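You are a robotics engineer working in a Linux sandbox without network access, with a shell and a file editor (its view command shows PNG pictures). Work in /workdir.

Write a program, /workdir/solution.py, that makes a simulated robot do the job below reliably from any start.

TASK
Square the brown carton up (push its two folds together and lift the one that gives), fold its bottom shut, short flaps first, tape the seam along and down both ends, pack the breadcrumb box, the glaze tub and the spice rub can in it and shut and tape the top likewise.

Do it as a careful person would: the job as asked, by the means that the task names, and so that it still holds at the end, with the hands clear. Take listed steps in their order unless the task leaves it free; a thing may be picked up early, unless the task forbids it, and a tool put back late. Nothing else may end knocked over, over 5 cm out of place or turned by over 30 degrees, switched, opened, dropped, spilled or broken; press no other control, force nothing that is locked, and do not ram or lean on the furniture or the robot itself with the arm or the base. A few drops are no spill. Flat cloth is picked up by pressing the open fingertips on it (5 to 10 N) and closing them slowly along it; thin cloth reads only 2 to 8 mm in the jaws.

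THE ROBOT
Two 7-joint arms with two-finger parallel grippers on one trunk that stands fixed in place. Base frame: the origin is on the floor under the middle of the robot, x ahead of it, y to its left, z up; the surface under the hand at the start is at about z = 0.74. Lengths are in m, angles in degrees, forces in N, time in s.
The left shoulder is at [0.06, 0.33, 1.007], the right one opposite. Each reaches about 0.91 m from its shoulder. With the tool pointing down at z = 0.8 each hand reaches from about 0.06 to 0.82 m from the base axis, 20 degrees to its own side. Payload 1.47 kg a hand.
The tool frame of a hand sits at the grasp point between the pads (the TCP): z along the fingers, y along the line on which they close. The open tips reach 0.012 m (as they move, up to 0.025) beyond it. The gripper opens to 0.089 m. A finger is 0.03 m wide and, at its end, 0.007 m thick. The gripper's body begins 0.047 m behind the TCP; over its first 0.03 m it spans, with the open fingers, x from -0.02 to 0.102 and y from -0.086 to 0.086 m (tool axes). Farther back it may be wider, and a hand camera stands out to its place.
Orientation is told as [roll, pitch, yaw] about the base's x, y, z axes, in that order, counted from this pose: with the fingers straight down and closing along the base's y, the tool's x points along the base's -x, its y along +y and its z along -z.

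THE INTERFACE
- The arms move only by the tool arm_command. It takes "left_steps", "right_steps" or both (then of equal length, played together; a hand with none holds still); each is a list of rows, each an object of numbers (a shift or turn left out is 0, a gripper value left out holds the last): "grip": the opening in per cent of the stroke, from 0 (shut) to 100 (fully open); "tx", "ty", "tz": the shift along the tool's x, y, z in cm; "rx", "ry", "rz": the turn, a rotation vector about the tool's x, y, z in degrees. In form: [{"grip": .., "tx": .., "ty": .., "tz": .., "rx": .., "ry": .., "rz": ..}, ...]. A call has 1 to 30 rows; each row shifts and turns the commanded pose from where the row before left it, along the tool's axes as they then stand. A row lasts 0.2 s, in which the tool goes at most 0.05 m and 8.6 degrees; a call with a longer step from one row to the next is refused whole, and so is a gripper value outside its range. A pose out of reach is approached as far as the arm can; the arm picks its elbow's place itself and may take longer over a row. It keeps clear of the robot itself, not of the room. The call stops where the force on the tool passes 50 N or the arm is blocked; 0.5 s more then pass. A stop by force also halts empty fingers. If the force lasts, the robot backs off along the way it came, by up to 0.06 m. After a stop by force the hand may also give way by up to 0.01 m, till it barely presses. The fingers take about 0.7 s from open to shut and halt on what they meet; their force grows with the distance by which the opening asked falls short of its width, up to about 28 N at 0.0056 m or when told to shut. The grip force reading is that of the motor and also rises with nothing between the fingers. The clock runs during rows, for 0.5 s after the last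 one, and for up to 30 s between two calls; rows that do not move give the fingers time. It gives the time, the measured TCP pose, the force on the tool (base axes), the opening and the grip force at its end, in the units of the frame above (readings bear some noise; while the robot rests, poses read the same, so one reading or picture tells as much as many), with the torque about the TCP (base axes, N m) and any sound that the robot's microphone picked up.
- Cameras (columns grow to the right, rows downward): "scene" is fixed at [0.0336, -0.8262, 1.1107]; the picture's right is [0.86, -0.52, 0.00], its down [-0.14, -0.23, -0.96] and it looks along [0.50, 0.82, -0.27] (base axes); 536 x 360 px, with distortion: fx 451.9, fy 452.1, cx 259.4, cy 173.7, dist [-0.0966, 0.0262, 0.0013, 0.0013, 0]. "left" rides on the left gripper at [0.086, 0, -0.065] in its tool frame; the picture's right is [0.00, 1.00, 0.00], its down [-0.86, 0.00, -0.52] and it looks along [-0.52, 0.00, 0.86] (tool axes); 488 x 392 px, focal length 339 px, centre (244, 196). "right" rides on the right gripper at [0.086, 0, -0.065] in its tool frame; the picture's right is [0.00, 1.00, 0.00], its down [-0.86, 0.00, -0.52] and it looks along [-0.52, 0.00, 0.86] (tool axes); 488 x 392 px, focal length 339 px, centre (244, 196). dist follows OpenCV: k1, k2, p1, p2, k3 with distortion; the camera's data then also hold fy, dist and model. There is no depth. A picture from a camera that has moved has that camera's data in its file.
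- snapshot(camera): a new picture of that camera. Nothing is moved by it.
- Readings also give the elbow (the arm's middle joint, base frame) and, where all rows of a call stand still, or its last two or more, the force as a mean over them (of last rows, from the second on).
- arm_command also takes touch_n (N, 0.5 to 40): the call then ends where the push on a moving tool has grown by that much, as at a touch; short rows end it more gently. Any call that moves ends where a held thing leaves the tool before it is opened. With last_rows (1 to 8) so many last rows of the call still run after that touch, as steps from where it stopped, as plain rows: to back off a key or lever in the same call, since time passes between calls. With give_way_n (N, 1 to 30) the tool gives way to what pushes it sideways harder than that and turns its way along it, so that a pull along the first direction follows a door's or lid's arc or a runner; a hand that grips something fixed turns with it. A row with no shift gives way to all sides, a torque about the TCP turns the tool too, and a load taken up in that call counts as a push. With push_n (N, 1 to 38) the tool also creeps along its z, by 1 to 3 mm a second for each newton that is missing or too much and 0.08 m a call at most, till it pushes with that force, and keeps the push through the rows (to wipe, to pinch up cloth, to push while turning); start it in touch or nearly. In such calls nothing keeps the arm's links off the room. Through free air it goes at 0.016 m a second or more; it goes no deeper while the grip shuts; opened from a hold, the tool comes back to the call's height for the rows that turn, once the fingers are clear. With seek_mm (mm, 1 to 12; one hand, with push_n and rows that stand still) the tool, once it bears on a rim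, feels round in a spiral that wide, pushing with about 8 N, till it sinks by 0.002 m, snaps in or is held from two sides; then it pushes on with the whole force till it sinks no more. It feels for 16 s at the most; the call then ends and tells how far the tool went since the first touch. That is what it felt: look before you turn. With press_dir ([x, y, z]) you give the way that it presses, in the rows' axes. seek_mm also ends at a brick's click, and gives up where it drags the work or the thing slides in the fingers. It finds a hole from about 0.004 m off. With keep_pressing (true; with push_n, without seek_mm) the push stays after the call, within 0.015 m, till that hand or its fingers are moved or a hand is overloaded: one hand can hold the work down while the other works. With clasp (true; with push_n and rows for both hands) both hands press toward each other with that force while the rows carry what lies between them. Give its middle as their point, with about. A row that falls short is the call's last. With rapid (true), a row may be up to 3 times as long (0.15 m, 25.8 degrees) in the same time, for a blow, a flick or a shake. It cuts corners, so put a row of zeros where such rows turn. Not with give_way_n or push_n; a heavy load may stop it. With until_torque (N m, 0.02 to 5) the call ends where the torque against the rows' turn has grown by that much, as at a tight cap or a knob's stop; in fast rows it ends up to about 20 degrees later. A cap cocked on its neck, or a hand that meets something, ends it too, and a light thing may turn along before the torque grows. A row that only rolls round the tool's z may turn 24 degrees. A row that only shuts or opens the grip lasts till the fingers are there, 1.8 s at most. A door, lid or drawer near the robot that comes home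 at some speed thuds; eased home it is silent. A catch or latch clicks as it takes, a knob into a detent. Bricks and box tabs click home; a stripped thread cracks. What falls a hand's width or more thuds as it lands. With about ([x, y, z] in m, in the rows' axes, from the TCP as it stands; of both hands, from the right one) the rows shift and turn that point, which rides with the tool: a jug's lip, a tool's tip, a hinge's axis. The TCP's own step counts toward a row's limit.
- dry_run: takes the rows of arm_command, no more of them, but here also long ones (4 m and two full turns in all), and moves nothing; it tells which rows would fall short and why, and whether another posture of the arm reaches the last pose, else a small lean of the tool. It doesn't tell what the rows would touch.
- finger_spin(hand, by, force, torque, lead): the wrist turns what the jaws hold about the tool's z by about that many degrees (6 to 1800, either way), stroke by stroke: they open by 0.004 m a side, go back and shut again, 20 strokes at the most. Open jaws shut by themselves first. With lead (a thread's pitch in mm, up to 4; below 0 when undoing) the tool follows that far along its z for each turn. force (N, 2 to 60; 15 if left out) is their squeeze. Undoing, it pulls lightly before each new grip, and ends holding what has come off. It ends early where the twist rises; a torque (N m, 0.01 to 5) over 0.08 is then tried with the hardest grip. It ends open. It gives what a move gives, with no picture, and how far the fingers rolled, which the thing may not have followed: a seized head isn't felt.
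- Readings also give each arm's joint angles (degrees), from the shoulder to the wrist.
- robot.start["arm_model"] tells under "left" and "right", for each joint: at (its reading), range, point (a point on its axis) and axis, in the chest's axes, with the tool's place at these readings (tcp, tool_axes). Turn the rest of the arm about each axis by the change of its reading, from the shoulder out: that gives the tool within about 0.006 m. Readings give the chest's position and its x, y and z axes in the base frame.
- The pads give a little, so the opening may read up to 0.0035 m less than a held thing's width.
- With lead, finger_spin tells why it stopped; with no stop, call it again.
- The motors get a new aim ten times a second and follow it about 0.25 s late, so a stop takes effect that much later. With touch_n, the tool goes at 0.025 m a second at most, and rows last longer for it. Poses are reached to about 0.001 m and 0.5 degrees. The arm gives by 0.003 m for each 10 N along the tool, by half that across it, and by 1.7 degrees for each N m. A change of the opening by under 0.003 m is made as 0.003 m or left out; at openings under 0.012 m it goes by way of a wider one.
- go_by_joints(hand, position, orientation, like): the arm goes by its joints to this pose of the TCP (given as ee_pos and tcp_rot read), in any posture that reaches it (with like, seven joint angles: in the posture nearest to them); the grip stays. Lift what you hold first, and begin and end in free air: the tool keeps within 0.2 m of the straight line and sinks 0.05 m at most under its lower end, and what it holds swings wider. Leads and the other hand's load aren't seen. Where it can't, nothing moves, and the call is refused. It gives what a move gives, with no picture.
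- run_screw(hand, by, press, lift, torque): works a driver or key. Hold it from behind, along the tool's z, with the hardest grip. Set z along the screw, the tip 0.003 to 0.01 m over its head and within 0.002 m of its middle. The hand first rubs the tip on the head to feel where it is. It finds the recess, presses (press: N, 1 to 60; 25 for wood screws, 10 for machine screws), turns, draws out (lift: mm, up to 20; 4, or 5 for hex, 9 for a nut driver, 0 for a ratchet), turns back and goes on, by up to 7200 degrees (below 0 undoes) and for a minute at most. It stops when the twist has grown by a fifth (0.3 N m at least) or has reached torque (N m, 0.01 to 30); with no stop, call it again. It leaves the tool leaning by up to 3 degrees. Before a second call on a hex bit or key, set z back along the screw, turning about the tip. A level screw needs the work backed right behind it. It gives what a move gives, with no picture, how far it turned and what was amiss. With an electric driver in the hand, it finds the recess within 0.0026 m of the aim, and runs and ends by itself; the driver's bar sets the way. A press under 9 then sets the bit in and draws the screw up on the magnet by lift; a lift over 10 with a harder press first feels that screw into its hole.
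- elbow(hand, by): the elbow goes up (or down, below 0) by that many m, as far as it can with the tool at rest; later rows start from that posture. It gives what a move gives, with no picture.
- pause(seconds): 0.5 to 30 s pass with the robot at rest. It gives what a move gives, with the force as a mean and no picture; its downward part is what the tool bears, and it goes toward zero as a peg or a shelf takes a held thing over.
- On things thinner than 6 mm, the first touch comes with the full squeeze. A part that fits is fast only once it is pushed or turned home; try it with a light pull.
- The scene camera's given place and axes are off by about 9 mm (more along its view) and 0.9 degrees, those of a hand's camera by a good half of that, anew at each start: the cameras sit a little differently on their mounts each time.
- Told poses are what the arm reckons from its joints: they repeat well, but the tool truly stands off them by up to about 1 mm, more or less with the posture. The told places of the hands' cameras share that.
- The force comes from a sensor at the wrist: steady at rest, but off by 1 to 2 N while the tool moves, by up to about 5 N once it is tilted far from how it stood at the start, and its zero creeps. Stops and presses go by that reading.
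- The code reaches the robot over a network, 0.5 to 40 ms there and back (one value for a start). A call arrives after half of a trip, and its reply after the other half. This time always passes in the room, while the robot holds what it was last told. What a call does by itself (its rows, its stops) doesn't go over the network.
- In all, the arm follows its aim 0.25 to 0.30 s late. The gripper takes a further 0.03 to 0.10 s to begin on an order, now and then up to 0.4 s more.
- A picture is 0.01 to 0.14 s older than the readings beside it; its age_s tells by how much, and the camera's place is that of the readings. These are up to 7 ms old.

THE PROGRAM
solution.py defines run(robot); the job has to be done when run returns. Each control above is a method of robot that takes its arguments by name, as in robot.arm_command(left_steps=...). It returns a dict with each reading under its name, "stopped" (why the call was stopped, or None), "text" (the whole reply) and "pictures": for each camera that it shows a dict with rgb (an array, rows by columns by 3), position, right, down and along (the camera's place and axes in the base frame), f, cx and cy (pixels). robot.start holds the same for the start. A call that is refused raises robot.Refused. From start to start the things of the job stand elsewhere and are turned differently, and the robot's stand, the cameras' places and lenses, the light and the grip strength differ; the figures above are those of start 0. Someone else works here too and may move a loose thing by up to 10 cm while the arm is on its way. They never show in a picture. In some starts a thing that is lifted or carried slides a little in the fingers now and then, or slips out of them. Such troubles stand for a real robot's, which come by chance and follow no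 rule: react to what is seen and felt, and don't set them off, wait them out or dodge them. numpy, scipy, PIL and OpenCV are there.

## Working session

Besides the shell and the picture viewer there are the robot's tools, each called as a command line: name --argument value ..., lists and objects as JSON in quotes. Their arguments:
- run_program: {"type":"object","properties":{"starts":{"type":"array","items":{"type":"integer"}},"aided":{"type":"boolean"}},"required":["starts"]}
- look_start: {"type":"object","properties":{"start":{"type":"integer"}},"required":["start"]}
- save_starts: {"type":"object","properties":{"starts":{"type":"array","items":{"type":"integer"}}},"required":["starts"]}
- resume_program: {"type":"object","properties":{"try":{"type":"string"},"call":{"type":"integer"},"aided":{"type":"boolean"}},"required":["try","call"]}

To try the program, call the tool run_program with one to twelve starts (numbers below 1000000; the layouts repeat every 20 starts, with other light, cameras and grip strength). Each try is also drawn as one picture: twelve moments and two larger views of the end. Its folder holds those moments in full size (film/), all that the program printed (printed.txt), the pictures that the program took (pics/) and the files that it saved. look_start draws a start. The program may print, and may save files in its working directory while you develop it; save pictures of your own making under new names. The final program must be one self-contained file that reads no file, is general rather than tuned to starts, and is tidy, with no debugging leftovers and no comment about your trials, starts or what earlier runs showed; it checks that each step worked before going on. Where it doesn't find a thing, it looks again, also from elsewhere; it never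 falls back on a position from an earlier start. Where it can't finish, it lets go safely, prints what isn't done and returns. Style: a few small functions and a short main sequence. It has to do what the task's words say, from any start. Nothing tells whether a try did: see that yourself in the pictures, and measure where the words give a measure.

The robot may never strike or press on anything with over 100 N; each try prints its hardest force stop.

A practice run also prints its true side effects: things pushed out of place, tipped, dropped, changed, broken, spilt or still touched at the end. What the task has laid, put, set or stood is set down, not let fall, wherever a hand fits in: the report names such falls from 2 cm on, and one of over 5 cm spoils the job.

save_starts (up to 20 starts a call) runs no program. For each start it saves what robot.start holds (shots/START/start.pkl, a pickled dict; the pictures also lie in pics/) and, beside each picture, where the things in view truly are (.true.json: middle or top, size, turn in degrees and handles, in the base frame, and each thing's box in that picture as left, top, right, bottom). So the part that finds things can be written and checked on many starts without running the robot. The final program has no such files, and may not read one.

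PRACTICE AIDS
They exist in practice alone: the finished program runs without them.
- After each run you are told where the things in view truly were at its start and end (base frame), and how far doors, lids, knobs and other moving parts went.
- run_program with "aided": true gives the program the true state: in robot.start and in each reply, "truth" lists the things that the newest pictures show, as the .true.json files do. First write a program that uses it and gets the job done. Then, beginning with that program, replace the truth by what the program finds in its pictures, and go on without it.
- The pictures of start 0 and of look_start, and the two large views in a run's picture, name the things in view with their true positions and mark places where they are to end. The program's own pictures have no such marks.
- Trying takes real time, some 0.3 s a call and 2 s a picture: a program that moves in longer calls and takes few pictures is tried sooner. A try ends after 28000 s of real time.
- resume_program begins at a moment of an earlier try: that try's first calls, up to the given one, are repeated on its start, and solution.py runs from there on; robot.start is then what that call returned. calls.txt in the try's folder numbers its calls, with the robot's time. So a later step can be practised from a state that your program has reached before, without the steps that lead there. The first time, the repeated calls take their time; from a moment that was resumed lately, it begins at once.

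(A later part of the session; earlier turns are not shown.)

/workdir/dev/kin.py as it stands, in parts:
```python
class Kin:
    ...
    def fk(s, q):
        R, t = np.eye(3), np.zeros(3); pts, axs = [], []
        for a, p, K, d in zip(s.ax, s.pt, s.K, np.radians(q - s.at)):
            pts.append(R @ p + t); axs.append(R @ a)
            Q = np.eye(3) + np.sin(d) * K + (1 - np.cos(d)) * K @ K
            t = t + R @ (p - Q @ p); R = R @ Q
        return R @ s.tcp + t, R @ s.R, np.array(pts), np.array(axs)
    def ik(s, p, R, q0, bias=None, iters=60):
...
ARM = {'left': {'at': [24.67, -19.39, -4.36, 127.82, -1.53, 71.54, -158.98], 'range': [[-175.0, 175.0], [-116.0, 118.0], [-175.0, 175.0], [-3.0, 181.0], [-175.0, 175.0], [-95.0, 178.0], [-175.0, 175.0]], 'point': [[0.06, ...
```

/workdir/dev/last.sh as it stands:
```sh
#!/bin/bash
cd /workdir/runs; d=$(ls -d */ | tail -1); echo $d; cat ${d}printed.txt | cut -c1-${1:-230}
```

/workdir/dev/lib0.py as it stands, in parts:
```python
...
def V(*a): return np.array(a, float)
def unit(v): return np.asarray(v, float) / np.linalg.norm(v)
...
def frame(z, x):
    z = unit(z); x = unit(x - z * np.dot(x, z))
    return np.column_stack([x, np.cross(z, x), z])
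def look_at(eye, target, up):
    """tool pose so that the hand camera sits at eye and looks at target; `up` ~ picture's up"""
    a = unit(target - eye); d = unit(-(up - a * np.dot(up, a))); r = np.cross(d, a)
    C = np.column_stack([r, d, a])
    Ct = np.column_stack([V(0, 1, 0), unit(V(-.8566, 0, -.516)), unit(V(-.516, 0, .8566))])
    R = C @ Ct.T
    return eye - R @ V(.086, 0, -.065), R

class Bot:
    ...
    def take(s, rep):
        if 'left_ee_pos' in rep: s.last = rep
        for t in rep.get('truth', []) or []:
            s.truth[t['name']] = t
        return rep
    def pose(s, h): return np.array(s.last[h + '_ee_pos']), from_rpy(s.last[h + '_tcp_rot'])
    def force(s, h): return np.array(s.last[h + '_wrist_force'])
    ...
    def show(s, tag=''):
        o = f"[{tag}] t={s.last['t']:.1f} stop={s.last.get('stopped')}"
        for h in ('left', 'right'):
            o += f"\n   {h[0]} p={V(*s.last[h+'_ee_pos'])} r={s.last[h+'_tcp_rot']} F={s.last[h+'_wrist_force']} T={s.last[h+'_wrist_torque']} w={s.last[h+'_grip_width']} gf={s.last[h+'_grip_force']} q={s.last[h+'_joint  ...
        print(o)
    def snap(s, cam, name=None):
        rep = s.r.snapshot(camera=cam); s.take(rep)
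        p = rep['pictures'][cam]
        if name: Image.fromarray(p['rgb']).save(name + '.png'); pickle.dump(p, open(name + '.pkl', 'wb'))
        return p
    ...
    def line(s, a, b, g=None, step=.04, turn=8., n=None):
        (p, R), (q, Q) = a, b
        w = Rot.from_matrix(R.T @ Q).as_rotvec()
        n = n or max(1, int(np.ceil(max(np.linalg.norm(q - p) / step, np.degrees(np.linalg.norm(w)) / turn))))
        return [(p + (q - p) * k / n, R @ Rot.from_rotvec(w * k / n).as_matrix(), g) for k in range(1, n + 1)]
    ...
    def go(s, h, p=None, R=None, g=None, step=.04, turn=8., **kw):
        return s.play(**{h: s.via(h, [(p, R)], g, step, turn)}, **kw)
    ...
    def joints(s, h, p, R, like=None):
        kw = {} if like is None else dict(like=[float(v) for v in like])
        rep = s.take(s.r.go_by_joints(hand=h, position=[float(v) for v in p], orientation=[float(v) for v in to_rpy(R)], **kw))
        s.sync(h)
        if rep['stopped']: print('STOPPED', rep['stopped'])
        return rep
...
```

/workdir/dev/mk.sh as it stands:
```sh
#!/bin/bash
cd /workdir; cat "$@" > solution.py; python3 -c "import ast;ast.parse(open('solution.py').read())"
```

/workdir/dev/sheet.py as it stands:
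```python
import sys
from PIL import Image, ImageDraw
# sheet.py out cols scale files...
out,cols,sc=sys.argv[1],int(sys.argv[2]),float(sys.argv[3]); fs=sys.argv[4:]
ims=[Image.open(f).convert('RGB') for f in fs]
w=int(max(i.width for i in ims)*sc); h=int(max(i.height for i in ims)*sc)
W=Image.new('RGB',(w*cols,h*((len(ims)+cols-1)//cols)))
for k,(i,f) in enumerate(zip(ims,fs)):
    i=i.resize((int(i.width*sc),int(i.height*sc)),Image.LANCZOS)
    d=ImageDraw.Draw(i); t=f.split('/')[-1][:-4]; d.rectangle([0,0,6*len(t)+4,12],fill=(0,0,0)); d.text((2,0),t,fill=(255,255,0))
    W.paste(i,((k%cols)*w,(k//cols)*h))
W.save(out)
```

run_program --starts '[5]' --aided true

```text
start 5: the program ran to its end; ended at 24 s after 21 calls; force stops 0; side effects: kit gun is still touched; picture: runs/005_start5/film.png
truly, at the start (base frame, m): brown carton middle [0.43, -0.073, 0.742], turned -90.0 degrees; breadcrumb box middle [0.388, 0.125, 0.76], turned -124.0 degrees; brown carton inside top [0.385, -0.073, 0.818], turned -90.0 degrees; glaze tub middle [0.491, 0.086, 0.761], turned 125.0 degrees; spice rub can middle [0.599, 0.223, 0.758], turned -80.0 degrees; carton leaflet middle [0.734, -0.148, 0.873], turned -90.0 degrees; brown carton back top flap middle [0.519, -0.223, 0.751], turned to 0.0 degrees (shut 90.0, open 0.0); brown carton back wall middle [0.43, -0.223, 0.751], turned to 178.0 degrees (shut 90.0, open 0.0); brown carton front top flap middle [0.519, -0.073, 0.742], turned to 0.0 degrees (shut 90.0, open 0.0); brown carton left top flap middle [0.515, -0.043, 0.748], turned to 0.0 degrees (shut 90.0, open 0.0); red tape gun middle [0.459, -0.484, 0.769], turned 10.0 degrees; brown carton back bottom flap middle [0.341, -0.223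, 0.751], turned to 0.0 degrees (shut 90.0, open 0.0); brown carton left wall middle [0.43, -0.043, 0.748], turned to 2.0 degrees (shut 90.0, open 0.0); brown carton front bottom flap middle [0.341, -0.073, 0.742], turned to 0.0 degrees (shut 90.0, open 0.0); brown carton left bottom flap middle [0.345, -0.043, 0.748], turned to 0.0 degrees (shut 90.0, open 0.0)
truly, at the end (base frame, m): brown carton middle [0.43, -0.073, 0.742], turned -90.0 degrees; breadcrumb box middle [0.388, 0.125, 0.76], turned -124.0 degrees; brown carton inside top [0.385, -0.073, 0.818], turned -90.0 degrees; glaze tub middle [0.491, 0.086, 0.761], turned 125.0 degrees; spice rub can middle [0.599, 0.223, 0.758], turned -80.0 degrees; red tape gun middle [0.467, -0.099, 1.004], turned 0.0 degrees; brown carton left wall middle [0.43, -0.043, 0.748], turned to 2.0 degrees (shut 90.0, open 0.0); brown carton left bottom flap middle [0.345, -0.043, 0.748], turned to 0.0 degrees (shut 90.0, open 0.0); brown carton left top flap middle [0.515, -0.043, 0.748], turned to 0.0 degrees (shut 90.0, open 0.0); brown carton front bottom flap middle [0.341, -0.073, 0.742], turned to 0.0 degrees (shut 90.0, open 0.0); brown carton front top flap middle [0.519, -0.073, 0.742], turned to 0.0 degrees (shut 90.0, open 0.0); brown carton back wall middle [0.43, -0.223, 0.751], turned to 178.0 degrees (shut 90.0, open 0.0); brown carton back bottom flap middle [0.341, -0.223, 0.751], turned to 0.0 degrees (shut 90.0, open 0.0); brown carton back top flap middle [0.519, -0.223, 0.751], turned to 0.0 degrees (shut 90.0, open 0.0); carton leaflet middle [0.734, -0.148, 0.873], turned -90.0 degrees
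truly, parts that move: brown carton back top flap turns from 90 (shut) to 0 (open) degrees: 0 at the start, 0 to 0 on the way, 0 at the end; brown carton back wall turns from 90 (shut) to 0 (open) degrees: 178 at the start, 178 to 178 on the way, 178 at the end; brown carton front top flap turns from 90 (shut) to 0 (open) degrees: 0 at the start, 0 to 0 on the way, 0 at the end; brown carton left top flap turns from 90 (shut) to 0 (open) degrees: 0 at the start, 0 to 0 on the way, 0 at the end; brown carton back bottom flap turns from 90 (shut) to 0 (open) degrees: 0 at the start, 0 to 0 on the way, 0 at the end; brown carton left wall turns from 90 (shut) to 0 (open) degrees: 2 at the start, 2 to 2 on the way, 2 at the end; brown carton front bottom flap turns from 90 (shut) to 0 (open) degrees: 0 at the start, 0 to 0 on the way, 0 at the end; brown carton left bottom flap turns from 90 (shut) to 0 (open) degrees: 0 at the start, 0 to 0 on the way, 0 at the end
69 elbow [0.0461 0.3468 1.3039]
SHORT left [-0.0854  0.176   0.049 ] ['the left forearm leant on something, up to 19 N', 'stopped in row 2 (left hand): the arm was blocked; the commanded pose is now the measured one']
   NOTE the left forearm leant on something, up to 19 N
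STOPPED stopped in row 2 (left hand): the arm was blocked; the commanded pose is now the measured one
[l0] t=21.4 stop=stopped in row 2 (left hand): the arm was blocked; the commanded pose is now the measured one
   l p=[0.4237 0.1457 0.9984] r=[-0.2, -0.6, -31.0] F=[0.2, 0.0, -0.2] T=[-0.01, 0.03, 0.0] w=0.0889 gf=0.1 q=[66.0, -16.8, -35.5, 125.8, -10.3, 67.7, -175.5]
   r p=[ 0.4293 -0.1003  1.018 ] r=[-89.9, -45.1, 179.9] F=[1.4, 1.4, -3.1] T=[-0.15, 0.24, 0.2] w=0.022 gf=27.7 q=[-5.6, -0.3, 2.6, 142.3, 87.7, 91.8, -6.9]
SHORT left [-0.1189  0.1744  0.0483] ['the left forearm leant on something, up to 20 N', 'stopped in row 2 (left hand): the arm was blocked; the commanded pose is now the measured one']
   NOTE the left forearm leant on something, up to 20 N
STOPPED stopped in row 2 (left hand): the arm was blocked; the commanded pose is now the measured one
[l1] t=22.3 stop=stopped in row 2 (left hand): the arm was blocked; the commanded pose is now the measured one
   l p=[0.4252 0.1451 0.9983] r=[0.0, -0.8, -31.6] F=[0.1, 0.1, -0.3] T=[-0.02, 0.02, 0.0] w=0.0889 gf=0.0 q=[67.6, -17.0, -36.8, 125.7, -10.9, 67.5, -175.5]
   r p=[ 0.4293 -0.1006  1.018 ] r=[-89.9, -45.1, 179.9] F=[1.2, 1.4, -2.9] T=[-0.19, 0.24, 0.17] w=0.022 gf=27.8 q=[-5.6, -0.3, 2.6, 142.3, 87.6, 91.8, -6.9]
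SHORT left [-0.1435  0.1865  0.0349] ['the left forearm leant on something, up to 105 N', 'stopped in row 2 (left hand): the arm was blocked (forearm on something outside); the commanded pose is now the measured one']
   NOTE the left forearm leant on something, up to 105 N
   NOTE hardest press of base, trunk or arm so far: 87 N
STOPPED stopped in row 2 (left hand): the arm was blocked (forearm on something outside); the commanded pose is now the measured one
[l2] t=24.0 stop=stopped in row 2 (left hand): the arm was blocked (forearm on something outside); the commanded pose is now the measured one
   l p=[0.4278 0.1278 0.9954] r=[0.4, -0.5, -33.3] F=[0.1, 0.1, -0.2] T=[-0.02, 0.01, 0.0] w=0.0889 gf=0.0 q=[75.3, -15.2, -42.3, 123.9, -11.4, 67.4, -174.9]
   r p=[ 0.4291 -0.0995  1.0178] r=[-89.9, -45.1, 179.9] F=[1.6, 1.6, -2.9] T=[-0.19, 0.24, 0.23] w=0.022 gf=28.0 q=[-5.6, -0.4, 2.7, 142.4, 87.7, 91.7, -7.0]
```

```bash
cd /workdir; dev/last.sh | head -24; cd runs/005*; python3 ../../dev/sheet.py /workdir/tmp/b.png 3 1.1 r0.png r2.png s0.png l?.png
```

```text
005_start5/
posture right [-20. -12.  -6. 129.  -1.  63. -35.] 0.0 elbow [ 0.0495 -0.3317  1.3045]
[above] t=3.0 stop=None
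   l p=[0.423  0.1868 1.0757] r=[0.0, 0.0, 0.0] F=[0.1, -0.1, -0.1] T=[0.0, 0.02, 0.0] w=0.0889 gf=0.1 q=[38.5, -17.8, -14.3, 116.6, -4.4, 80.8, -154.4]
   r p=[ 0.426  -0.5073  0.969 ] r=[-0.1, 0.1, -170.0] F=[-0.2, 0.3, 0.0] T=[-0.04, -0.03, -0.01] w=0.0889 gf=0.1 q=[-20.3, -12.0, -5.2, 129.4, -1.1, 62.6, -34.9]
[down] t=8.4 stop=None
   l p=[0.423  0.187  1.0757] r=[0.0, 0.0, 0.0] F=[0.0, -0.1, -0.3] T=[0.01, 0.0, 0.01] w=0.0889 gf=0.0 q=[38.5, -17.8, -14.3, 116.6, -4.4, 80.7, -154.4]
   r p=[ 0.4266 -0.507   0.7692] r=[0.1, 0.2, -169.9] F=[-0.2, -0.1, 0.3] T=[0.01, -0.03, 0.0] w=0.0399 gf=0.1 q=[-20.0, 10.6, -5.5, 142.4, 2.4, 26.9, -37.7]
[grip] t=10.8 stop=None
   l p=[0.423  0.187  1.0757] r=[0.0, 0.0, 0.0] F=[0.1, 0.1, -0.3] T=[-0.02, 0.01, 0.01] w=0.0889 gf=0.1 q=[38.5, -17.8, -14.3, 116.6, -4.4, 80.7, -154.4]
   r p=[ 0.4265 -0.507   0.7693] r=[0.1, 0.2, -169.9] F=[-1.0, 0.1, 2.2] T=[0.02, 0.25, 0.01] w=0.022 gf=27.4 q=[-20.0, 10.6, -5.5, 142.4, 2.4, 26.9, -37.7]
[lift] t=14.7 stop=None
   l p=[0.423  0.1869 1.0757] r=[0.0, 0.0, 0.0] F=[0.1, 0.0, -0.2] T=[-0.01, 0.02, 0.0] w=0.0889 gf=0.2 q=[38.5, -17.8, -14.3, 116.6, -4.4, 80.7, -154.4]
   r p=[ 0.4268 -0.5067  0.9694] r=[0.2, -0.2, -169.9] F=[-0.4, -0.1, -4.2] T=[-0.11, 0.16, 0.0] w=0.022 gf=27.5 q=[-19.3, -11.9, -5.9, 129.2, -1.7, 62.8, -34.4]
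{'name': 'red tape gun', 'centre': [0.459, -0.483, 0.969], 'size': [0.307, 0.125, 0.058], 'yaw': 10.0, 'tilt': 1, 'foot_top_z': [0.938, 0.999], 'handles': [[0.37, -0.517, 0.969]]}
[upright] t=19.2 stop=None
   l p=[0.4231 0.1869 1.0756] r=[0.0, 0.0, 0.0] F=[0.2, 0.1, -0.1] T=[-0.02, 0.03, 0.0] w=0.0889 gf=0.0 q=[38.5, -17.8, -14.3, 116.6, -4.4, 80.7, -154.4]
   r p=[ 0.4293 -0.1003  1.018 ] r=[-89.9, -45.1, 179.9] F=[1.6, 1.7, -2.6] T=[-0.23, 0.25, 0.23] w=0.022 gf=27.8 q=[-5.6, -0.3, 2.6, 142.3, 87.7, 91.8, -6.9]
{'name': 'red tape gun', 'centre': [0.467, -0.1, 1.005], 'size': [0.307, 0.125, 0.058], 'yaw': 0.0, 'tilt': 90, 'foot_top_z': [0.852, 1.157], 'handles': [[0.389, -0.1, 1.059]]}
posture left [  34.  -14.   -7.  126.   -2.   68. -175.] 0.0369 elbow [0.0461 0.3468 1.3039]
SHORT left [-0.0854  0.176   0.049 ] ['the left forearm leant on something, up to 19 N', 'stopped in row 2 (left hand): the arm was blocked; the commanded pose is now the measured one']
   NOTE the left forearm leant on something, up to 19 N
STOPPED stopped in row 2 (left hand): the arm was blocked; the commanded pose is now the measured one
[l0] t=21.4 stop=stopped in row 2 (left hand): the arm was blocked; the commanded pose is now the measured one
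```

View /workdir/tmp/b.png

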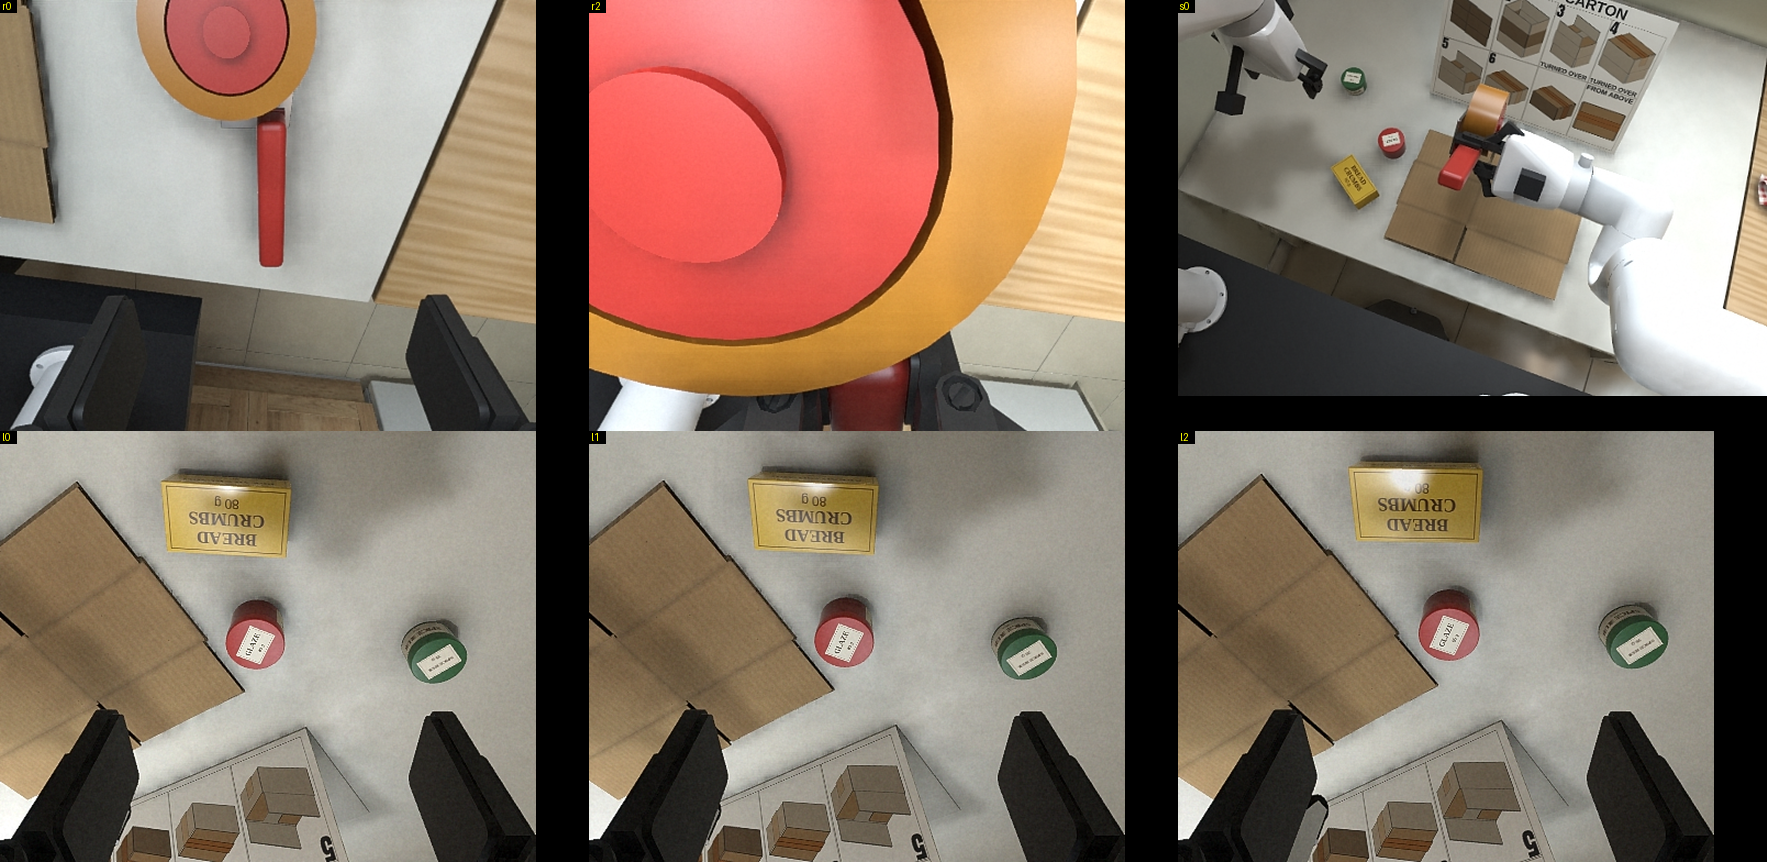

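```bash
cd /workdir
cat > tmp/t.py <<'EOF'
exec(open('dev/lib0.py').read()); exec(open('dev/kin.py').read())
np.set_printoptions(precision=1)
K={h: Kin({'arm_model': ARM, 'chest position': [0, 0, 1.007]}, h) for h in ('left', 'right')}
D=[('right',[-19.3,-11.9,-5.9,129.2,-1.7,62.8,-34.4],[-5.6,-0.3,2.6,142.3,87.7,91.8,-6.9]),
('right',[-20.3, -12.0, -5.2, 129.4, -1.1, 62.6, -34.9],[-20.0, 10.6, -5.5, 142.4, 2.4, 26.9, -37.7]),
('right',[-51.4, 42.4, 83.6, 92.0, -42.4, 84.2, -144.7],[-69.2, 31.3, 110.7, 109.4, -43.1, 72.3, -128.9]),
('right',[-69.2, 31.3, 110.7, 109.4, -43.1, 72.3, -128.9],[-10.5, 44.9, 63.8, 70.1, -52.5, 75.3, -130.9]),
('right',[-10.5, 44.9, 63.8, 70.1, -52.5, 75.3, -130.9],[-47.3, 38.4, 76.2, 90.7, -47.8, 66.2, -144.9]),
('right',[-47.3, 38.4, 76.2, 90.7, -47.8, 66.2, -144.9],[-19.9, 42.9, 64.7, 94.2, -57.4, 60.4, -119.1]),
('left',[38.6, -17.8, -14.3, 116.6, -4.4, 80.7, -154.4],[43.5, 7.1, -6.9, 127.4, 1.3, 45.8, -144.1]),
('left',[43.5, 7.1, -6.9, 127.4, 1.3, 45.8, -144.1],[41.9, 18.8, -5.1, 130.2, 3.2, 31.5, -145.5]),
]
for h,a,b in D:
    k=K[h]; q=V(*a); A=k.fk(q)[:2]; B=k.fk(V(*b))[:2]
    for p,R,_ in Bot.line(None,A,B,step=.02,turn=4): q,e=k.ik(p,R,q)
    print(q-b)
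k=K['left']
for q in ([37.1, -21.5, -15.8, 121.4, -5.9, 79.6, -156.6],[66.0, -16.8, -35.5, 125.8, -10.3, 67.7, -175.5],[67.6, -17.0, -36.8, 125.7, -10.9, 67.5, -175.5],[75.3, -15.2, -42.3, 123.9, -11.4, 67.4, -174.9]):
    _,_,P,A=k.fk(V(*q)); print((P[3]*100),A[3]*100,A[4]*100,[round((P[3]+A[3]*d)[1],3) for d in (.06,.08,.1,.12)])
import pickle
for i in range(20):
    s=pickle.load(open(f'shots/{i}/start.pkl','rb')); _,_,P,A=k.fk(V(*s['left_joint angles'])); print(i,round((P[3]+A[3]*.1)[1],3),end='; ')
EOF
python3 tmp/t.py
```

```text
[-1. -0.  1.  0.  0.  0. -0.]
[-0.3 -0.   0.3  0.  -0.1 -0.   0.1]
[ 0.1  0.1 -0.  -0.  -0.2  0.1  0.1]
[-0.2  0.3  0.5 -0.  -0.4  0.2  0.1]
[ 0.6 -1.5 -1.7  0.2  1.9 -1.1 -0.9]
[-0.2  0.3  0.4 -0.  -0.4  0.3  0.2]
[ 1.2  0.  -1.2 -0.   0.2  0.  -0.2]
[ 1.   0.  -0.9 -0.   0.6  0.  -0.4]
[  2.   37.8 129.8] [ 37.8  92.  -10. ] [-90.2  39.1  18.4] [np.float64(0.433), np.float64(0.451), np.float64(0.47), np.float64(0.488)]
[  7.   38.2 130. ] [ 51.8  83.9 -16.8] [-75.6  54.   36.9] [np.float64(0.433), np.float64(0.449), np.float64(0.466), np.float64(0.483)]
[  7.2  38.4 130. ] [ 52.2  83.5 -17.5] [-75.2  54.7  36.8] [np.float64(0.434), np.float64(0.451), np.float64(0.467), np.float64(0.484)]
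[  8.4  37.7 130. ] [ 55.1  81.6 -17.7] [-72.8  57.3  37.7] [np.float64(0.426), np.float64(0.442), np.float64(0.459), np.float64(0.475)]
0 0.447; 1 0.503; 2 0.433; 3 0.455; 4 0.422; 5 0.456; 6 0.434; 7 0.496; 8 0.319; 9 0.427; 10 0.395; 11 0.536; 12 0.452; 13 0.436; 14 0.501; 15 0.496; 16 0.461; 17 0.553; 18 0.451; 19 0.352; 
```

```bash
cd /workdir
cat >> dev/kin.py <<'EOF'
def strain(k, h, q):
    _, _, P, A = k.fk(q)
    near = np.maximum(0, 25 - np.minimum(q - k.lo, k.hi - q)) / 10
    c = (near ** 2).sum() + (max(0, 35 - q[3]) / 10) ** 2
    if h == 'left': c += (max(0, (P[3] + .1 * A[3])[1] - .39) / .015) ** 2
    c += (max(0, 1.2 - P[3][2]) / .1) ** 2 + (max(0, .2 - abs(P[3][1])) / .06) ** 2
    return c
def follow(k, h, q, poses):
    worst = 0
    for p, R, *_ in poses:
        q, e = k.ik(p, R, q, iters=12)
        if e > 2e-3: return 1e3 + e, q
        worst = max(worst, strain(k, h, q))
    return worst, q
def best_posture(k, h, poses, now):
    p, R = poses[0][:2]; sgn = -1 if h == 'left' else 1
    head = sgn * np.degrees(np.arctan2(p[1] - k.pt[0][1], p[0] - k.pt[0][0]))
    seeds = [now] + [V(head - a, 15, a, 120, 0, 60, c) for a in (-50, -20, 0, 25, 55) for c in (-110, 0, 110)]
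    out = []
    for s in seeds:
        q, e = k.ik(p, R, s, iters=40)
        if e < 1e-3:
            w, q1 = follow(k, h, q, poses)
            out.append((w + np.abs(q - now).max() / 400, q, q1))
    out.sort(key=lambda o: o[0])
    return out[0] if out else None
EOF
cat >> dev/lib0.py <<'EOF'
    def ready(s, h, pts):
        """go by joints to the first of these poses, in the posture that suits the rest best"""
        poses = [pts[0]]
        for w in pts[1:]: poses += s.line(poses[-1][:2], w[:2], step=.05, turn=15)
        w, q, q1 = best_posture(s.kin[h], h, poses, V(*s.last[h + '_joint angles']))
        print('ready', h, round(w, 2), q.round(), q1.round())
        return s.joints(h, *pts[0][:2], like=q)
EOF
cat runs/005*/calls.txt | tr '\n' ';'
cat > dev/e5.py <<'EOF'
ROLLER = V(.177, .034, 0)     # in the tool frame, camera on the nose side
def gun_pose(roller, sdir, beta):
    a = np.radians(beta); R = frame(np.cross(sdir, Z), -sdir * np.cos(a) - Z * np.sin(a))
    return roller - R @ ROLLER, R
def run(robot):
    b = Bot(robot)
    nose = V(.50, -.1, .9)
    b.go('right', *gun_pose(nose, -X, 10))
    views = [look_at(nose + unit(d) * .19, nose, -Z) for d in (V(-.2, 1, .3), V(.3, 1, .3), V(.7, .7, .4))]
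    b.ready('left', views)
    for i, v in enumerate(views):
        b.go('left', *v); b.snap('left', f'l{i}')
    b.go('left', *views[0])
    # turn the nose toward the left camera
    p, R = gun_pose(nose + V(0, -.02, .03), unit(V(-.3, -1, 0)), -10)
    b.go('right', p, R); b.show('x'); b.snap('left', 'l3')
    p, R = gun_pose(nose + V(0, -.02, .03), unit(V(-.3, -1, 0)), 30)
    b.go('right', p, R); b.show('x'); b.snap('left', 'l4')
    p, R = gun_pose(nose + V(0, -.02, .03), unit(V(-.3, -1, 0)), -40)
    b.go('right', p+Z*.03, R); b.show('x'); b.snap('left', 'l5')
EOF
dev/mk.sh dev/lib0.py dev/kin.py dev/e5.py
```

```text
1 3.0 s go_by_joints;2 3.0 s snapshot;3 4.4 s arm_command;4 7.4 s arm_command;5 8.4 s pause;6 9.8 s arm_command;7 10.8 s pause;8 10.8 s snapshot;9 13.7 s arm_command;10 14.7 s pause;11 14.7 s snapshot;12 18.2 s arm_command;13 19.2 s pause;14 19.2 s snapshot;15 20.5 s go_by_joints;16 21.4 s arm_command;17 21.4 s snapshot;18 22.3 s arm_command;19 22.3 s snapshot;20 24.0 s arm_command;21 24.0 s snapshot;
```

resume_program --try "runs/005_start5" --call 14 --aided true

```text
start 5: the program ran to its end; ended at 39 s after 15 calls; force stops 0; side effects: kit gun is still touched; picture: runs/006_start5/film.png
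truly, at the start (base frame, m): brown carton middle [0.43, -0.073, 0.742], turned -90.0 degrees; breadcrumb box middle [0.388, 0.125, 0.76], turned -124.0 degrees; brown carton inside top [0.385, -0.073, 0.818], turned -90.0 degrees; glaze tub middle [0.491, 0.086, 0.761], turned 125.0 degrees; spice rub can middle [0.599, 0.223, 0.758], turned -80.0 degrees; carton leaflet middle [0.734, -0.148, 0.873], turned -90.0 degrees; brown carton back top flap middle [0.519, -0.223, 0.751], turned to 0.0 degrees (shut 90.0, open 0.0); brown carton back wall middle [0.43, -0.223, 0.751], turned to 178.0 degrees (shut 90.0, open 0.0); brown carton front top flap middle [0.519, -0.073, 0.742], turned to 0.0 degrees (shut 90.0, open 0.0); brown carton left top flap middle [0.515, -0.043, 0.748], turned to 0.0 degrees (shut 90.0, open 0.0); red tape gun middle [0.459, -0.484, 0.769], turned 10.0 degrees; brown carton back bottom flap middle [0.341, -0.223, 0.751], turned to 0.0 degrees (shut 90.0, open 0.0); brown carton left wall middle [0.43, -0.043, 0.748], turned to 2.0 degrees (shut 90.0, open 0.0); brown carton front bottom flap middle [0.341, -0.073, 0.742], turned to 0.0 degrees (shut 90.0, open 0.0); brown carton left bottom flap middle [0.345, -0.043, 0.748], turned to 0.0 degrees (shut 90.0, open 0.0)
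truly, at the end (base frame, m): breadcrumb box middle [0.388, 0.125, 0.76], turned -124.0 degrees; brown carton inside top [0.385, -0.073, 0.818], turned -90.0 degrees; glaze tub middle [0.491, 0.086, 0.761], turned 125.0 degrees; red tape gun middle [0.46, -0.252, 0.916], turned 74.0 degrees; brown carton back wall middle [0.43, -0.223, 0.751], turned to 178.0 degrees (shut 90.0, open 0.0); brown carton back top flap middle [0.519, -0.223, 0.751], turned to 0.0 degrees (shut 90.0, open 0.0); brown carton back bottom flap middle [0.341, -0.223, 0.751], turned to 0.0 degrees (shut 90.0, open 0.0); brown carton left top flap middle [0.515, -0.043, 0.748], turned to 0.0 degrees (shut 90.0, open 0.0); brown carton left wall middle [0.43, -0.043, 0.748], turned to 2.0 degrees (shut 90.0, open 0.0); brown carton front top flap middle [0.519, -0.073, 0.742], turned to 0.0 degrees (shut 90.0, open 0.0); brown carton left bottom flap middle [0.345, -0.043, 0.748], turned to 0.0 degrees (shut 90.0, open 0.0); brown carton front bottom flap middle [0.341, -0.073, 0.742], turned to 0.0 degrees (shut 90.0, open 0.0); carton leaflet middle [0.751, -0.149, 0.873], turned -86.0 degrees
truly, parts that move: brown carton back top flap turns from 90 (shut) to 0 (open) degrees: 0 at the start, 0 to 0 on the way, 0 at the end; brown carton back wall turns from 90 (shut) to 0 (open) degrees: 178 at the start, 178 to 178 on the way, 178 at the end; brown carton front top flap turns from 90 (shut) to 0 (open) degrees: 0 at the start, 0 to 0 on the way, 0 at the end; brown carton left top flap turns from 90 (shut) to 0 (open) degrees: 0 at the start, 0 to 0 on the way, 0 at the end; brown carton back bottom flap turns from 90 (shut) to 0 (open) degrees: 0 at the start, 0 to 0 on the way, 0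 at the end; brown carton left wall turns from 90 (shut) to 0 (open) degrees: 2 at the start, 2 to 2 on the way, 2 at the end; brown carton front bottom flap turns from 90 (shut) to 0 (open) degrees: 0 at the start, 0 to 0 on the way, 0 at the end; brown carton left bottom flap turns from 90 (shut) to 0 (open) degrees: 0 at the start, 0 to 0 on the way, 0 at the end
ready left 0.61 [ 32.   2.   2. 126.  59.  34.  89.] [25. 40.  0. 64. 34. 90. 66.]
[x] t=35.1 stop=None
   l p=[ 0.4852 -0.0273  0.9639] r=[0.4, -42.4, -78.8] F=[0.3, 0.7, -0.8] T=[-0.14, -0.03, -0.03] w=0.0889 gf=0.1 q=[30.3, 2.1, 3.3, 126.2, 59.1, 33.4, 89.0]
   r p=[ 0.4482 -0.2921  0.9335] r=[-89.6, 9.3, -106.7] F=[2.2, 1.6, -3.7] T=[-0.25, 0.0, 0.3] w=0.022 gf=27.7 q=[-10.7, 61.2, 9.7, 58.5, 19.7, 147.1, -73.8]
[x] t=36.8 stop=None
   l p=[ 0.4853 -0.0272  0.9638] r=[0.4, -42.4, -78.8] F=[0.5, 0.7, -0.6] T=[-0.12, -0.01, -0.04] w=0.0889 gf=0.0 q=[30.3, 2.2, 3.3, 126.1, 59.1, 33.4, 89.0]
   r p=[ 0.461  -0.2507  1.0484] r=[-89.9, -30.1, -106.6] F=[2.5, 1.6, -3.5] T=[-0.28, -0.03, 0.36] w=0.022 gf=28.6 q=[-2.3, 56.9, -2.5, 48.2, 42.1, 160.5, -21.6]
   NOTE the right wrist leant on something, up to 16 N
STOPPED stopped in row 9 (right hand): the arm was blocked; the commanded pose is now the measured one
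[x] t=39.5 stop=stopped in row 9 (right hand): the arm was blocked; the commanded pose is now the measured one
   l p=[ 0.4853 -0.0273  0.9639] r=[0.4, -42.4, -78.8] F=[0.4, 0.6, -0.7] T=[-0.13, -0.02, -0.04] w=0.0889 gf=0.0 q=[30.3, 2.2, 3.3, 126.1, 59.1, 33.4, 89.0]
   r p=[ 0.4557 -0.2702  0.8798] r=[-89.2, 37.7, -106.1] F=[2.3, 1.5, -3.5] T=[-0.18, -0.04, 0.31] w=0.022 gf=27.6 q=[-12.2, 69.5, 17.5, 54.0, 16.7, 142.6, -97.6]
```

```bash
cd /workdir; cd runs/006*; python3 ../../dev/sheet.py /workdir/tmp/b.png 3 1.3 l?.png
```

```text
(no output)
```

View /workdir/tmp/b.png

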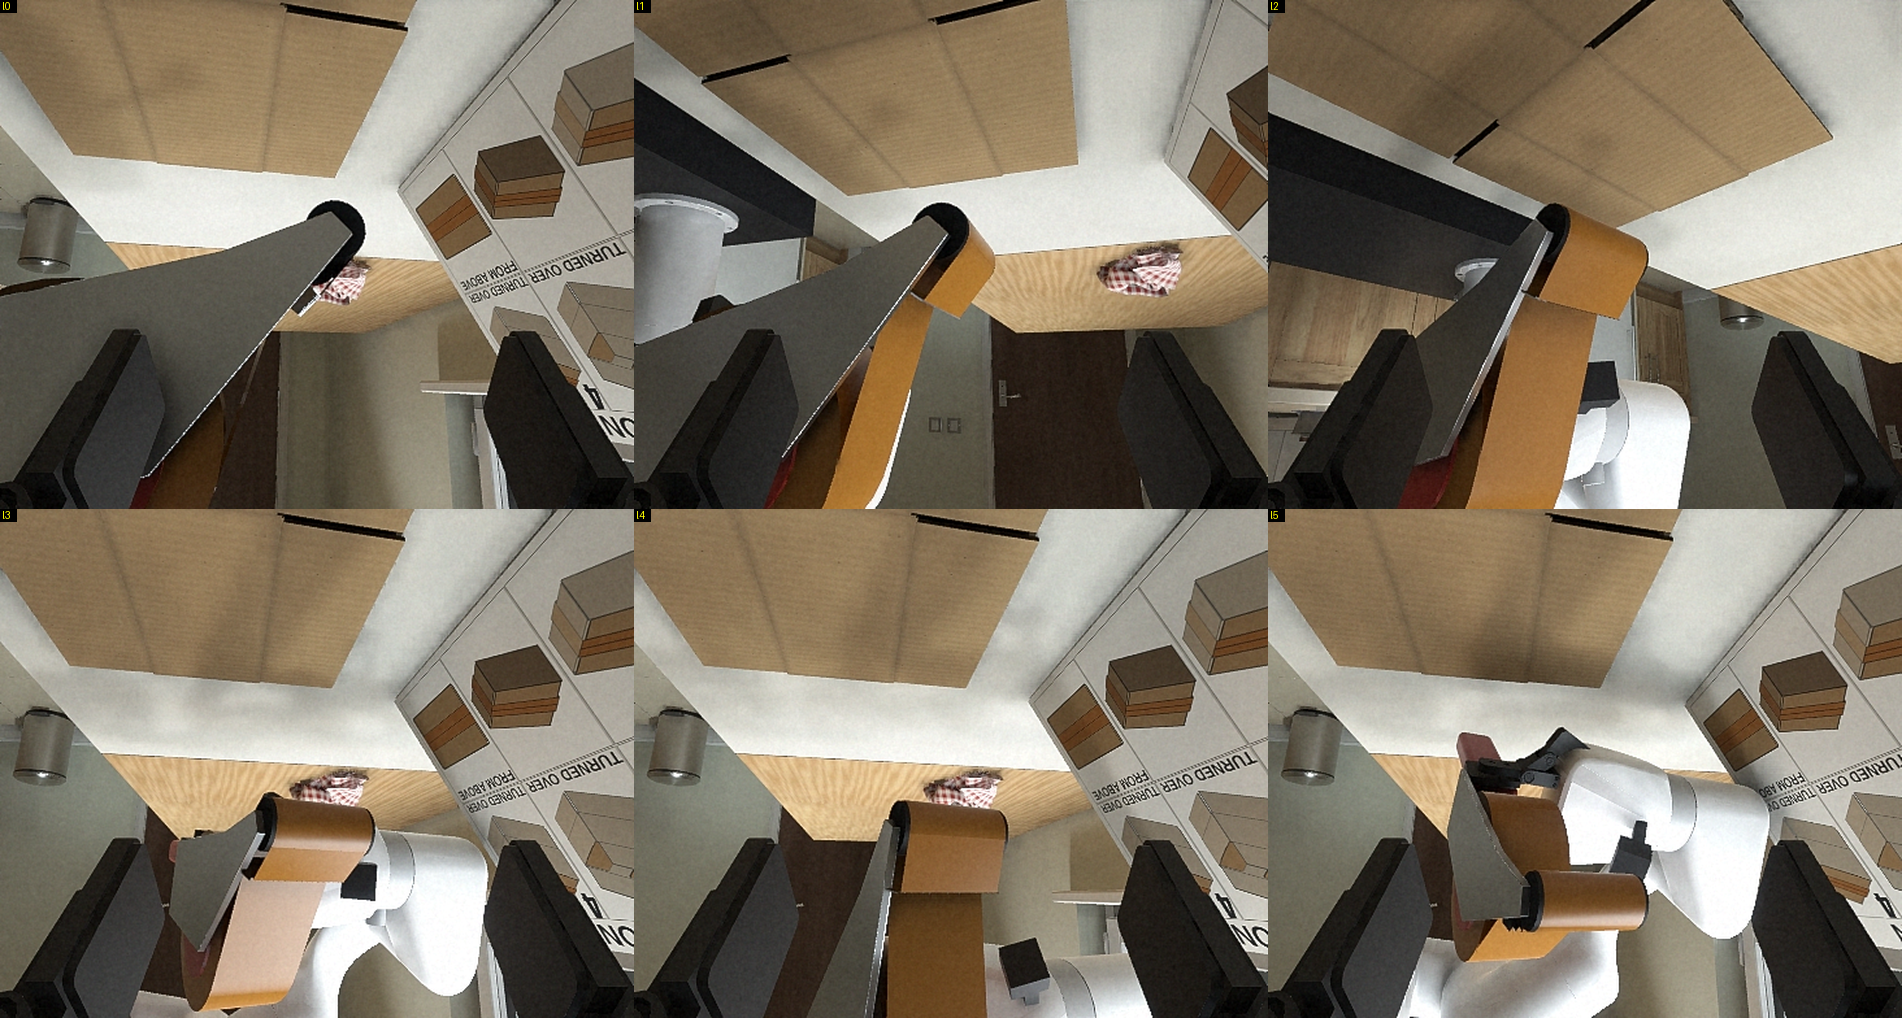

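```bash
cd /workdir
cat > dev/e6.py <<'EOF'
ROLLER = V(.177, .034, 0)     # in the tool frame, camera on the nose side
def gun_pose(roller, sdir, beta):
    a = np.radians(beta); R = frame(np.cross(sdir, Z), -sdir * np.cos(a) - Z * np.sin(a))
    return roller - R @ ROLLER, R
def run(robot):
    b = Bot(robot)
    def rep(tag):
        b.take(robot.pause(seconds=.5))
        p, R = b.pose('right'); print(tag, 'roller', p + R @ ROLLER, 'dF', b.force('right') - F0, 'dT', V(*b.last['right_wrist_torque']) - T0, 'FL', b.force('left'), 'w', b.last['right_grip_width'], [l for l in b.last['text'].split('\n') if 'sound' in l or 'hear' in l])
    R = frame(V(0, -.6, -.8), Y)
    b.ready('left', [(V(.47, .0, .88), R), (V(.47, .0, .78), R)])
    b.go('left', V(.47, .0, .79), g=0)
    b.go('left', V(.47, .0, .75), touch_n=8, step=.01); b.show('hold')
    n = V(.52, -.13, .78)
    b.go('right', *gun_pose(n, -X, 70)); b.take(robot.pause(seconds=.5)); F0 = b.force('right'); T0 = V(*b.last['right_wrist_torque'])
    b.go('right', *gun_pose(n - Z * .03, -X, 70), touch_n=3, step=.003); rep('touch'); b.snap('left', 'l0')
    p, R = b.pose('right'); n = p + R @ ROLLER
    b.go('right', *gun_pose(n - Z * .002, -X, 70)); rep('press')
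    n = n - Z * .002
    for i in range(4):
        n = n - X * .02
        b.go('right', *gun_pose(n, -X, 70), step=.005); rep('drag')
    b.snap('left', 'l1'); b.snap('scene', 's1')
    for i in range(3):
        n = n - X * .01 + Z * .005
        b.go('right', *gun_pose(n, -X, 70), step=.005); rep('lift')
    b.snap('left', 'l2')
    for beta in (90, 110, 120, 130, 140):
        b.go('right', *gun_pose(n, -X, beta), turn=4); rep(beta)
    b.snap('left', 'l3'); b.snap('scene', 's3')
    b.go('right', *gun_pose(n + V(-.03, 0, .06), -X, 130), step=.005); rep('away')
    b.snap('left', 'l4')
EOF
dev/mk.sh dev/lib0.py dev/kin.py dev/e6.py
```

```text
(no output)
```

resume_program --try "runs/005_start5" --call 14 --aided true

```text
start 5: the program ran to its end; ended at 70 s after 42 calls; force stops 0; side effects: kit carton left is still touched; kit gun is still touched; picture: runs/007_start5/film.png
truly, at the start (base frame, m): brown carton middle [0.43, -0.073, 0.742], turned -90.0 degrees; breadcrumb box middle [0.388, 0.125, 0.76], turned -124.0 degrees; brown carton inside top [0.385, -0.073, 0.818], turned -90.0 degrees; glaze tub middle [0.491, 0.086, 0.761], turned 125.0 degrees; spice rub can middle [0.599, 0.223, 0.758], turned -80.0 degrees; carton leaflet middle [0.734, -0.148, 0.873], turned -90.0 degrees; brown carton back top flap middle [0.519, -0.223, 0.751], turned to 0.0 degrees (shut 90.0, open 0.0); brown carton back wall middle [0.43, -0.223, 0.751], turned to 178.0 degrees (shut 90.0, open 0.0); brown carton front top flap middle [0.519, -0.073, 0.742], turned to 0.0 degrees (shut 90.0, open 0.0); brown carton left top flap middle [0.515, -0.043, 0.748], turned to 0.0 degrees (shut 90.0, open 0.0); red tape gun middle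 [0.459, -0.484, 0.769], turned 10.0 degrees; brown carton back bottom flap middle [0.341, -0.223, 0.751], turned to 0.0 degrees (shut 90.0, open 0.0); brown carton left wall middle [0.43, -0.043, 0.748], turned to 2.0 degrees (shut 90.0, open 0.0); brown carton front bottom flap middle [0.341, -0.073, 0.742], turned to 0.0 degrees (shut 90.0, open 0.0); brown carton left bottom flap middle [0.345, -0.043, 0.748], turned to 0.0 degrees (shut 90.0, open 0.0)
truly, at the end (base frame, m): brown carton middle [0.431, -0.073, 0.742], turned -90.0 degrees; breadcrumb box middle [0.388, 0.125, 0.76], turned -124.0 degrees; brown carton inside top [0.386, -0.073, 0.818], turned -90.0 degrees; glaze tub middle [0.491, 0.086, 0.761], turned 125.0 degrees; spice rub can middle [0.599, 0.223, 0.758], turned -80.0 degrees; red tape gun middle [0.509, -0.13, 0.913], turned -179.0 degrees; brown carton left wall middle [0.431, -0.043, 0.748], turned to 2.0 degrees (shut 90.0, open 0.0); brown carton left top flap middle [0.516, -0.044, 0.748], turned to 0.4 degrees (shut 90.0, open 0.0); brown carton front top flap middle [0.52, -0.074, 0.742], turned to -0.0 degrees (shut 90.0, open 0.0); brown carton left bottom flap middle [0.346, -0.043, 0.748], turned to 0.0 degrees (shut 90.0, open 0.0); brown carton front bottom flap middle [0.342, -0.073, 0.742], turned to 0.0 degrees (shut 90.0, open 0.0); brown carton back top flap middle [0.519, -0.224, 0.751], turned to 0.5 degrees (shut 90.0, open 0.0); brown carton back wall middle [0.43, -0.223, 0.751], turned to 178.0 degrees (shut 90.0, open 0.0); carton leaflet middle [0.734, -0.148, 0.873], turned -90.0 degrees; brown carton back bottom flap middle [0.341, -0.223, 0.751], turned to 0.0 degrees (shut 90.0, open 0.0)
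truly, parts that move: brown carton back top flap turns from 90 (shut) to 0 (open) degrees: 0 at the start, 0 to 0.6 on the way, 0.5 at the end; brown carton back wall turns from 90 (shut) to 0 (open) degrees: 178 at the start, 178 to 178 on the way, 178 at the end; brown carton front top flap turns from 90 (shut) to 0 (open) degrees: 0 at the start, 0 to 0.1 on the way, -0 at the end; brown carton left top flap turns from 90 (shut) to 0 (open) degrees: 0 at the start, 0 to 0.4 on the way, 0.4 at the end; brown carton back bottom flap turns from 90 (shut) to 0 (open) degrees: 0 at the start, 0 to 0 on the way, 0 at the end; brown carton left wall turns from 90 (shut) to 0 (open) degrees: 2 at the start, 2 to 2 on the way, 2 at the end; brown carton front bottom flap turns from 90 (shut) to 0 (open) degrees: 0 at the start, 0 to 0 on the way, 0 at the end; brown carton left bottom flap turns from 90 (shut) to 0 (open) degrees: 0 at the start, 0 to 0 on the way, 0 at the end
ed in row 3 (left hand): the force on the tool changed by as much as was asked; the commanded pose now lies on the row's line, as far along as the tool got
   l p=[ 0.471  -0.0005  0.7767] r=[0.0, -37.1, -90.0] F=[0.5, 0.6, 0.0] T=[-0.13, -0.02, 0.0] w=0.0 gf=22.1 q=[52.8, 26.0, -22.9, 124.4, 81.9, 40.3, 53.4]
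   r p=[ 0.4297 -0.1002  1.0181] r=[-89.9, -45.1, 179.9] F=[1.5, 1.5, -2.6] T=[-0.23, 0.24, 0.21] w=0.022 gf=28.3 q=[-5.6, -0.3, 2.6, 142.3, 87.6, 91.8, -6.9]
SHORT right [0.0003 0.     0.0145] ["stopped in row 8 (right hand): the force on the tool changed by as much as was asked; the commanded pose now lies on the row's line, as far along as the tool got"]
STOPPED stopped in row 8 (right hand): the force on the tool changed by as much as was asked; the commanded pose now lies on the row's line, as far along as the tool got
touch roller [ 0.5207 -0.1295  0.7646] dF [0.  0.  0.2] dT [ 0.02 -0.02  0.  ] FL [ 0.2  0.6 -0.5] w 0.022 []
press roller [ 0.5214 -0.1293  0.7643] dF [-0.5 -0.4  6.6] dT [-0.04 -0.11 -0.01] FL [ 0.1  0.6 -0.6] w 0.022 []
drag roller [ 0.5037 -0.1297  0.7648] dF [ 0.8 -0.1  7. ] dT [-0.01 -0.35  0.03] FL [ 0.3  0.5 -0.6] w 0.022 []
drag roller [ 0.4829 -0.1299  0.7648] dF [ 1.  -0.2  7. ] dT [-0.03 -0.37  0.03] FL [ 0.2  0.5 -0.7] w 0.022 []
drag roller [ 0.4627 -0.1297  0.7647] dF [1.  0.2 7.5] dT [-0.02 -0.37  0.06] FL [ 0.2  0.5 -0.8] w 0.022 []
drag roller [ 0.442  -0.1294  0.7648] dF [0.8 0.1 7.2] dT [-0.03 -0.36  0.01] FL [ 0.2  0.6 -0.7] w 0.022 []
lift roller [ 0.4292 -0.1294  0.7678] dF [0.5 0.  0.1] dT [0.   0.01 0.07] FL [ 0.4  0.6 -0.4] w 0.022 []
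lift roller [ 0.4198 -0.1296  0.7728] dF [ 0.   0.  -0.4] dT [ 0.08 -0.01  0.  ] FL [ 0.3  0.7 -0.5] w 0.022 []
lift roller [ 0.4094 -0.1301  0.778 ] dF [ 0.   0.  -0.6] dT [ 0.1   0.01 -0.01] FL [ 0.3  0.7 -0.5] w 0.022 []
90 roller [ 0.4094 -0.1293  0.7774] dF [ 0.   0.1 -0.3] dT [ 0.06 -0.08  0.01] FL [ 0.4  0.7 -0.4] w 0.022 []
110 roller [ 0.4087 -0.1298  0.7778] dF [ 0.1  0.2 -0.1] dT [ 0.03 -0.16  0.02] FL [ 0.3  0.6 -0.4] w 0.022 []
120 roller [ 0.4078 -0.1298  0.7781] dF [ 0.3 -0.2  0. ] dT [ 0.01 -0.21  0.03] FL [ 0.2  0.7 -0.4] w 0.022 []
130 roller [ 0.4094 -0.1292  0.7764] dF [ 0.1 -0.1 -0.1] dT [ 0.02 -0.25  0.02] FL [ 0.1  0.5 -0.3] w 0.022 []
140 roller [ 0.4108 -0.1278  0.7854] dF [ 1.  -1.2 16.4] dT [0.01 0.17 0.  ] FL [ 0.3  0.6 -0.7] w 0.022 []
away roller [ 0.3788 -0.1298  0.8378] dF [-0.2  0.1  0.1] dT [ 0.01 -0.25 -0.04] FL [ 0.2  0.6 -0.5] w 0.022 []
```

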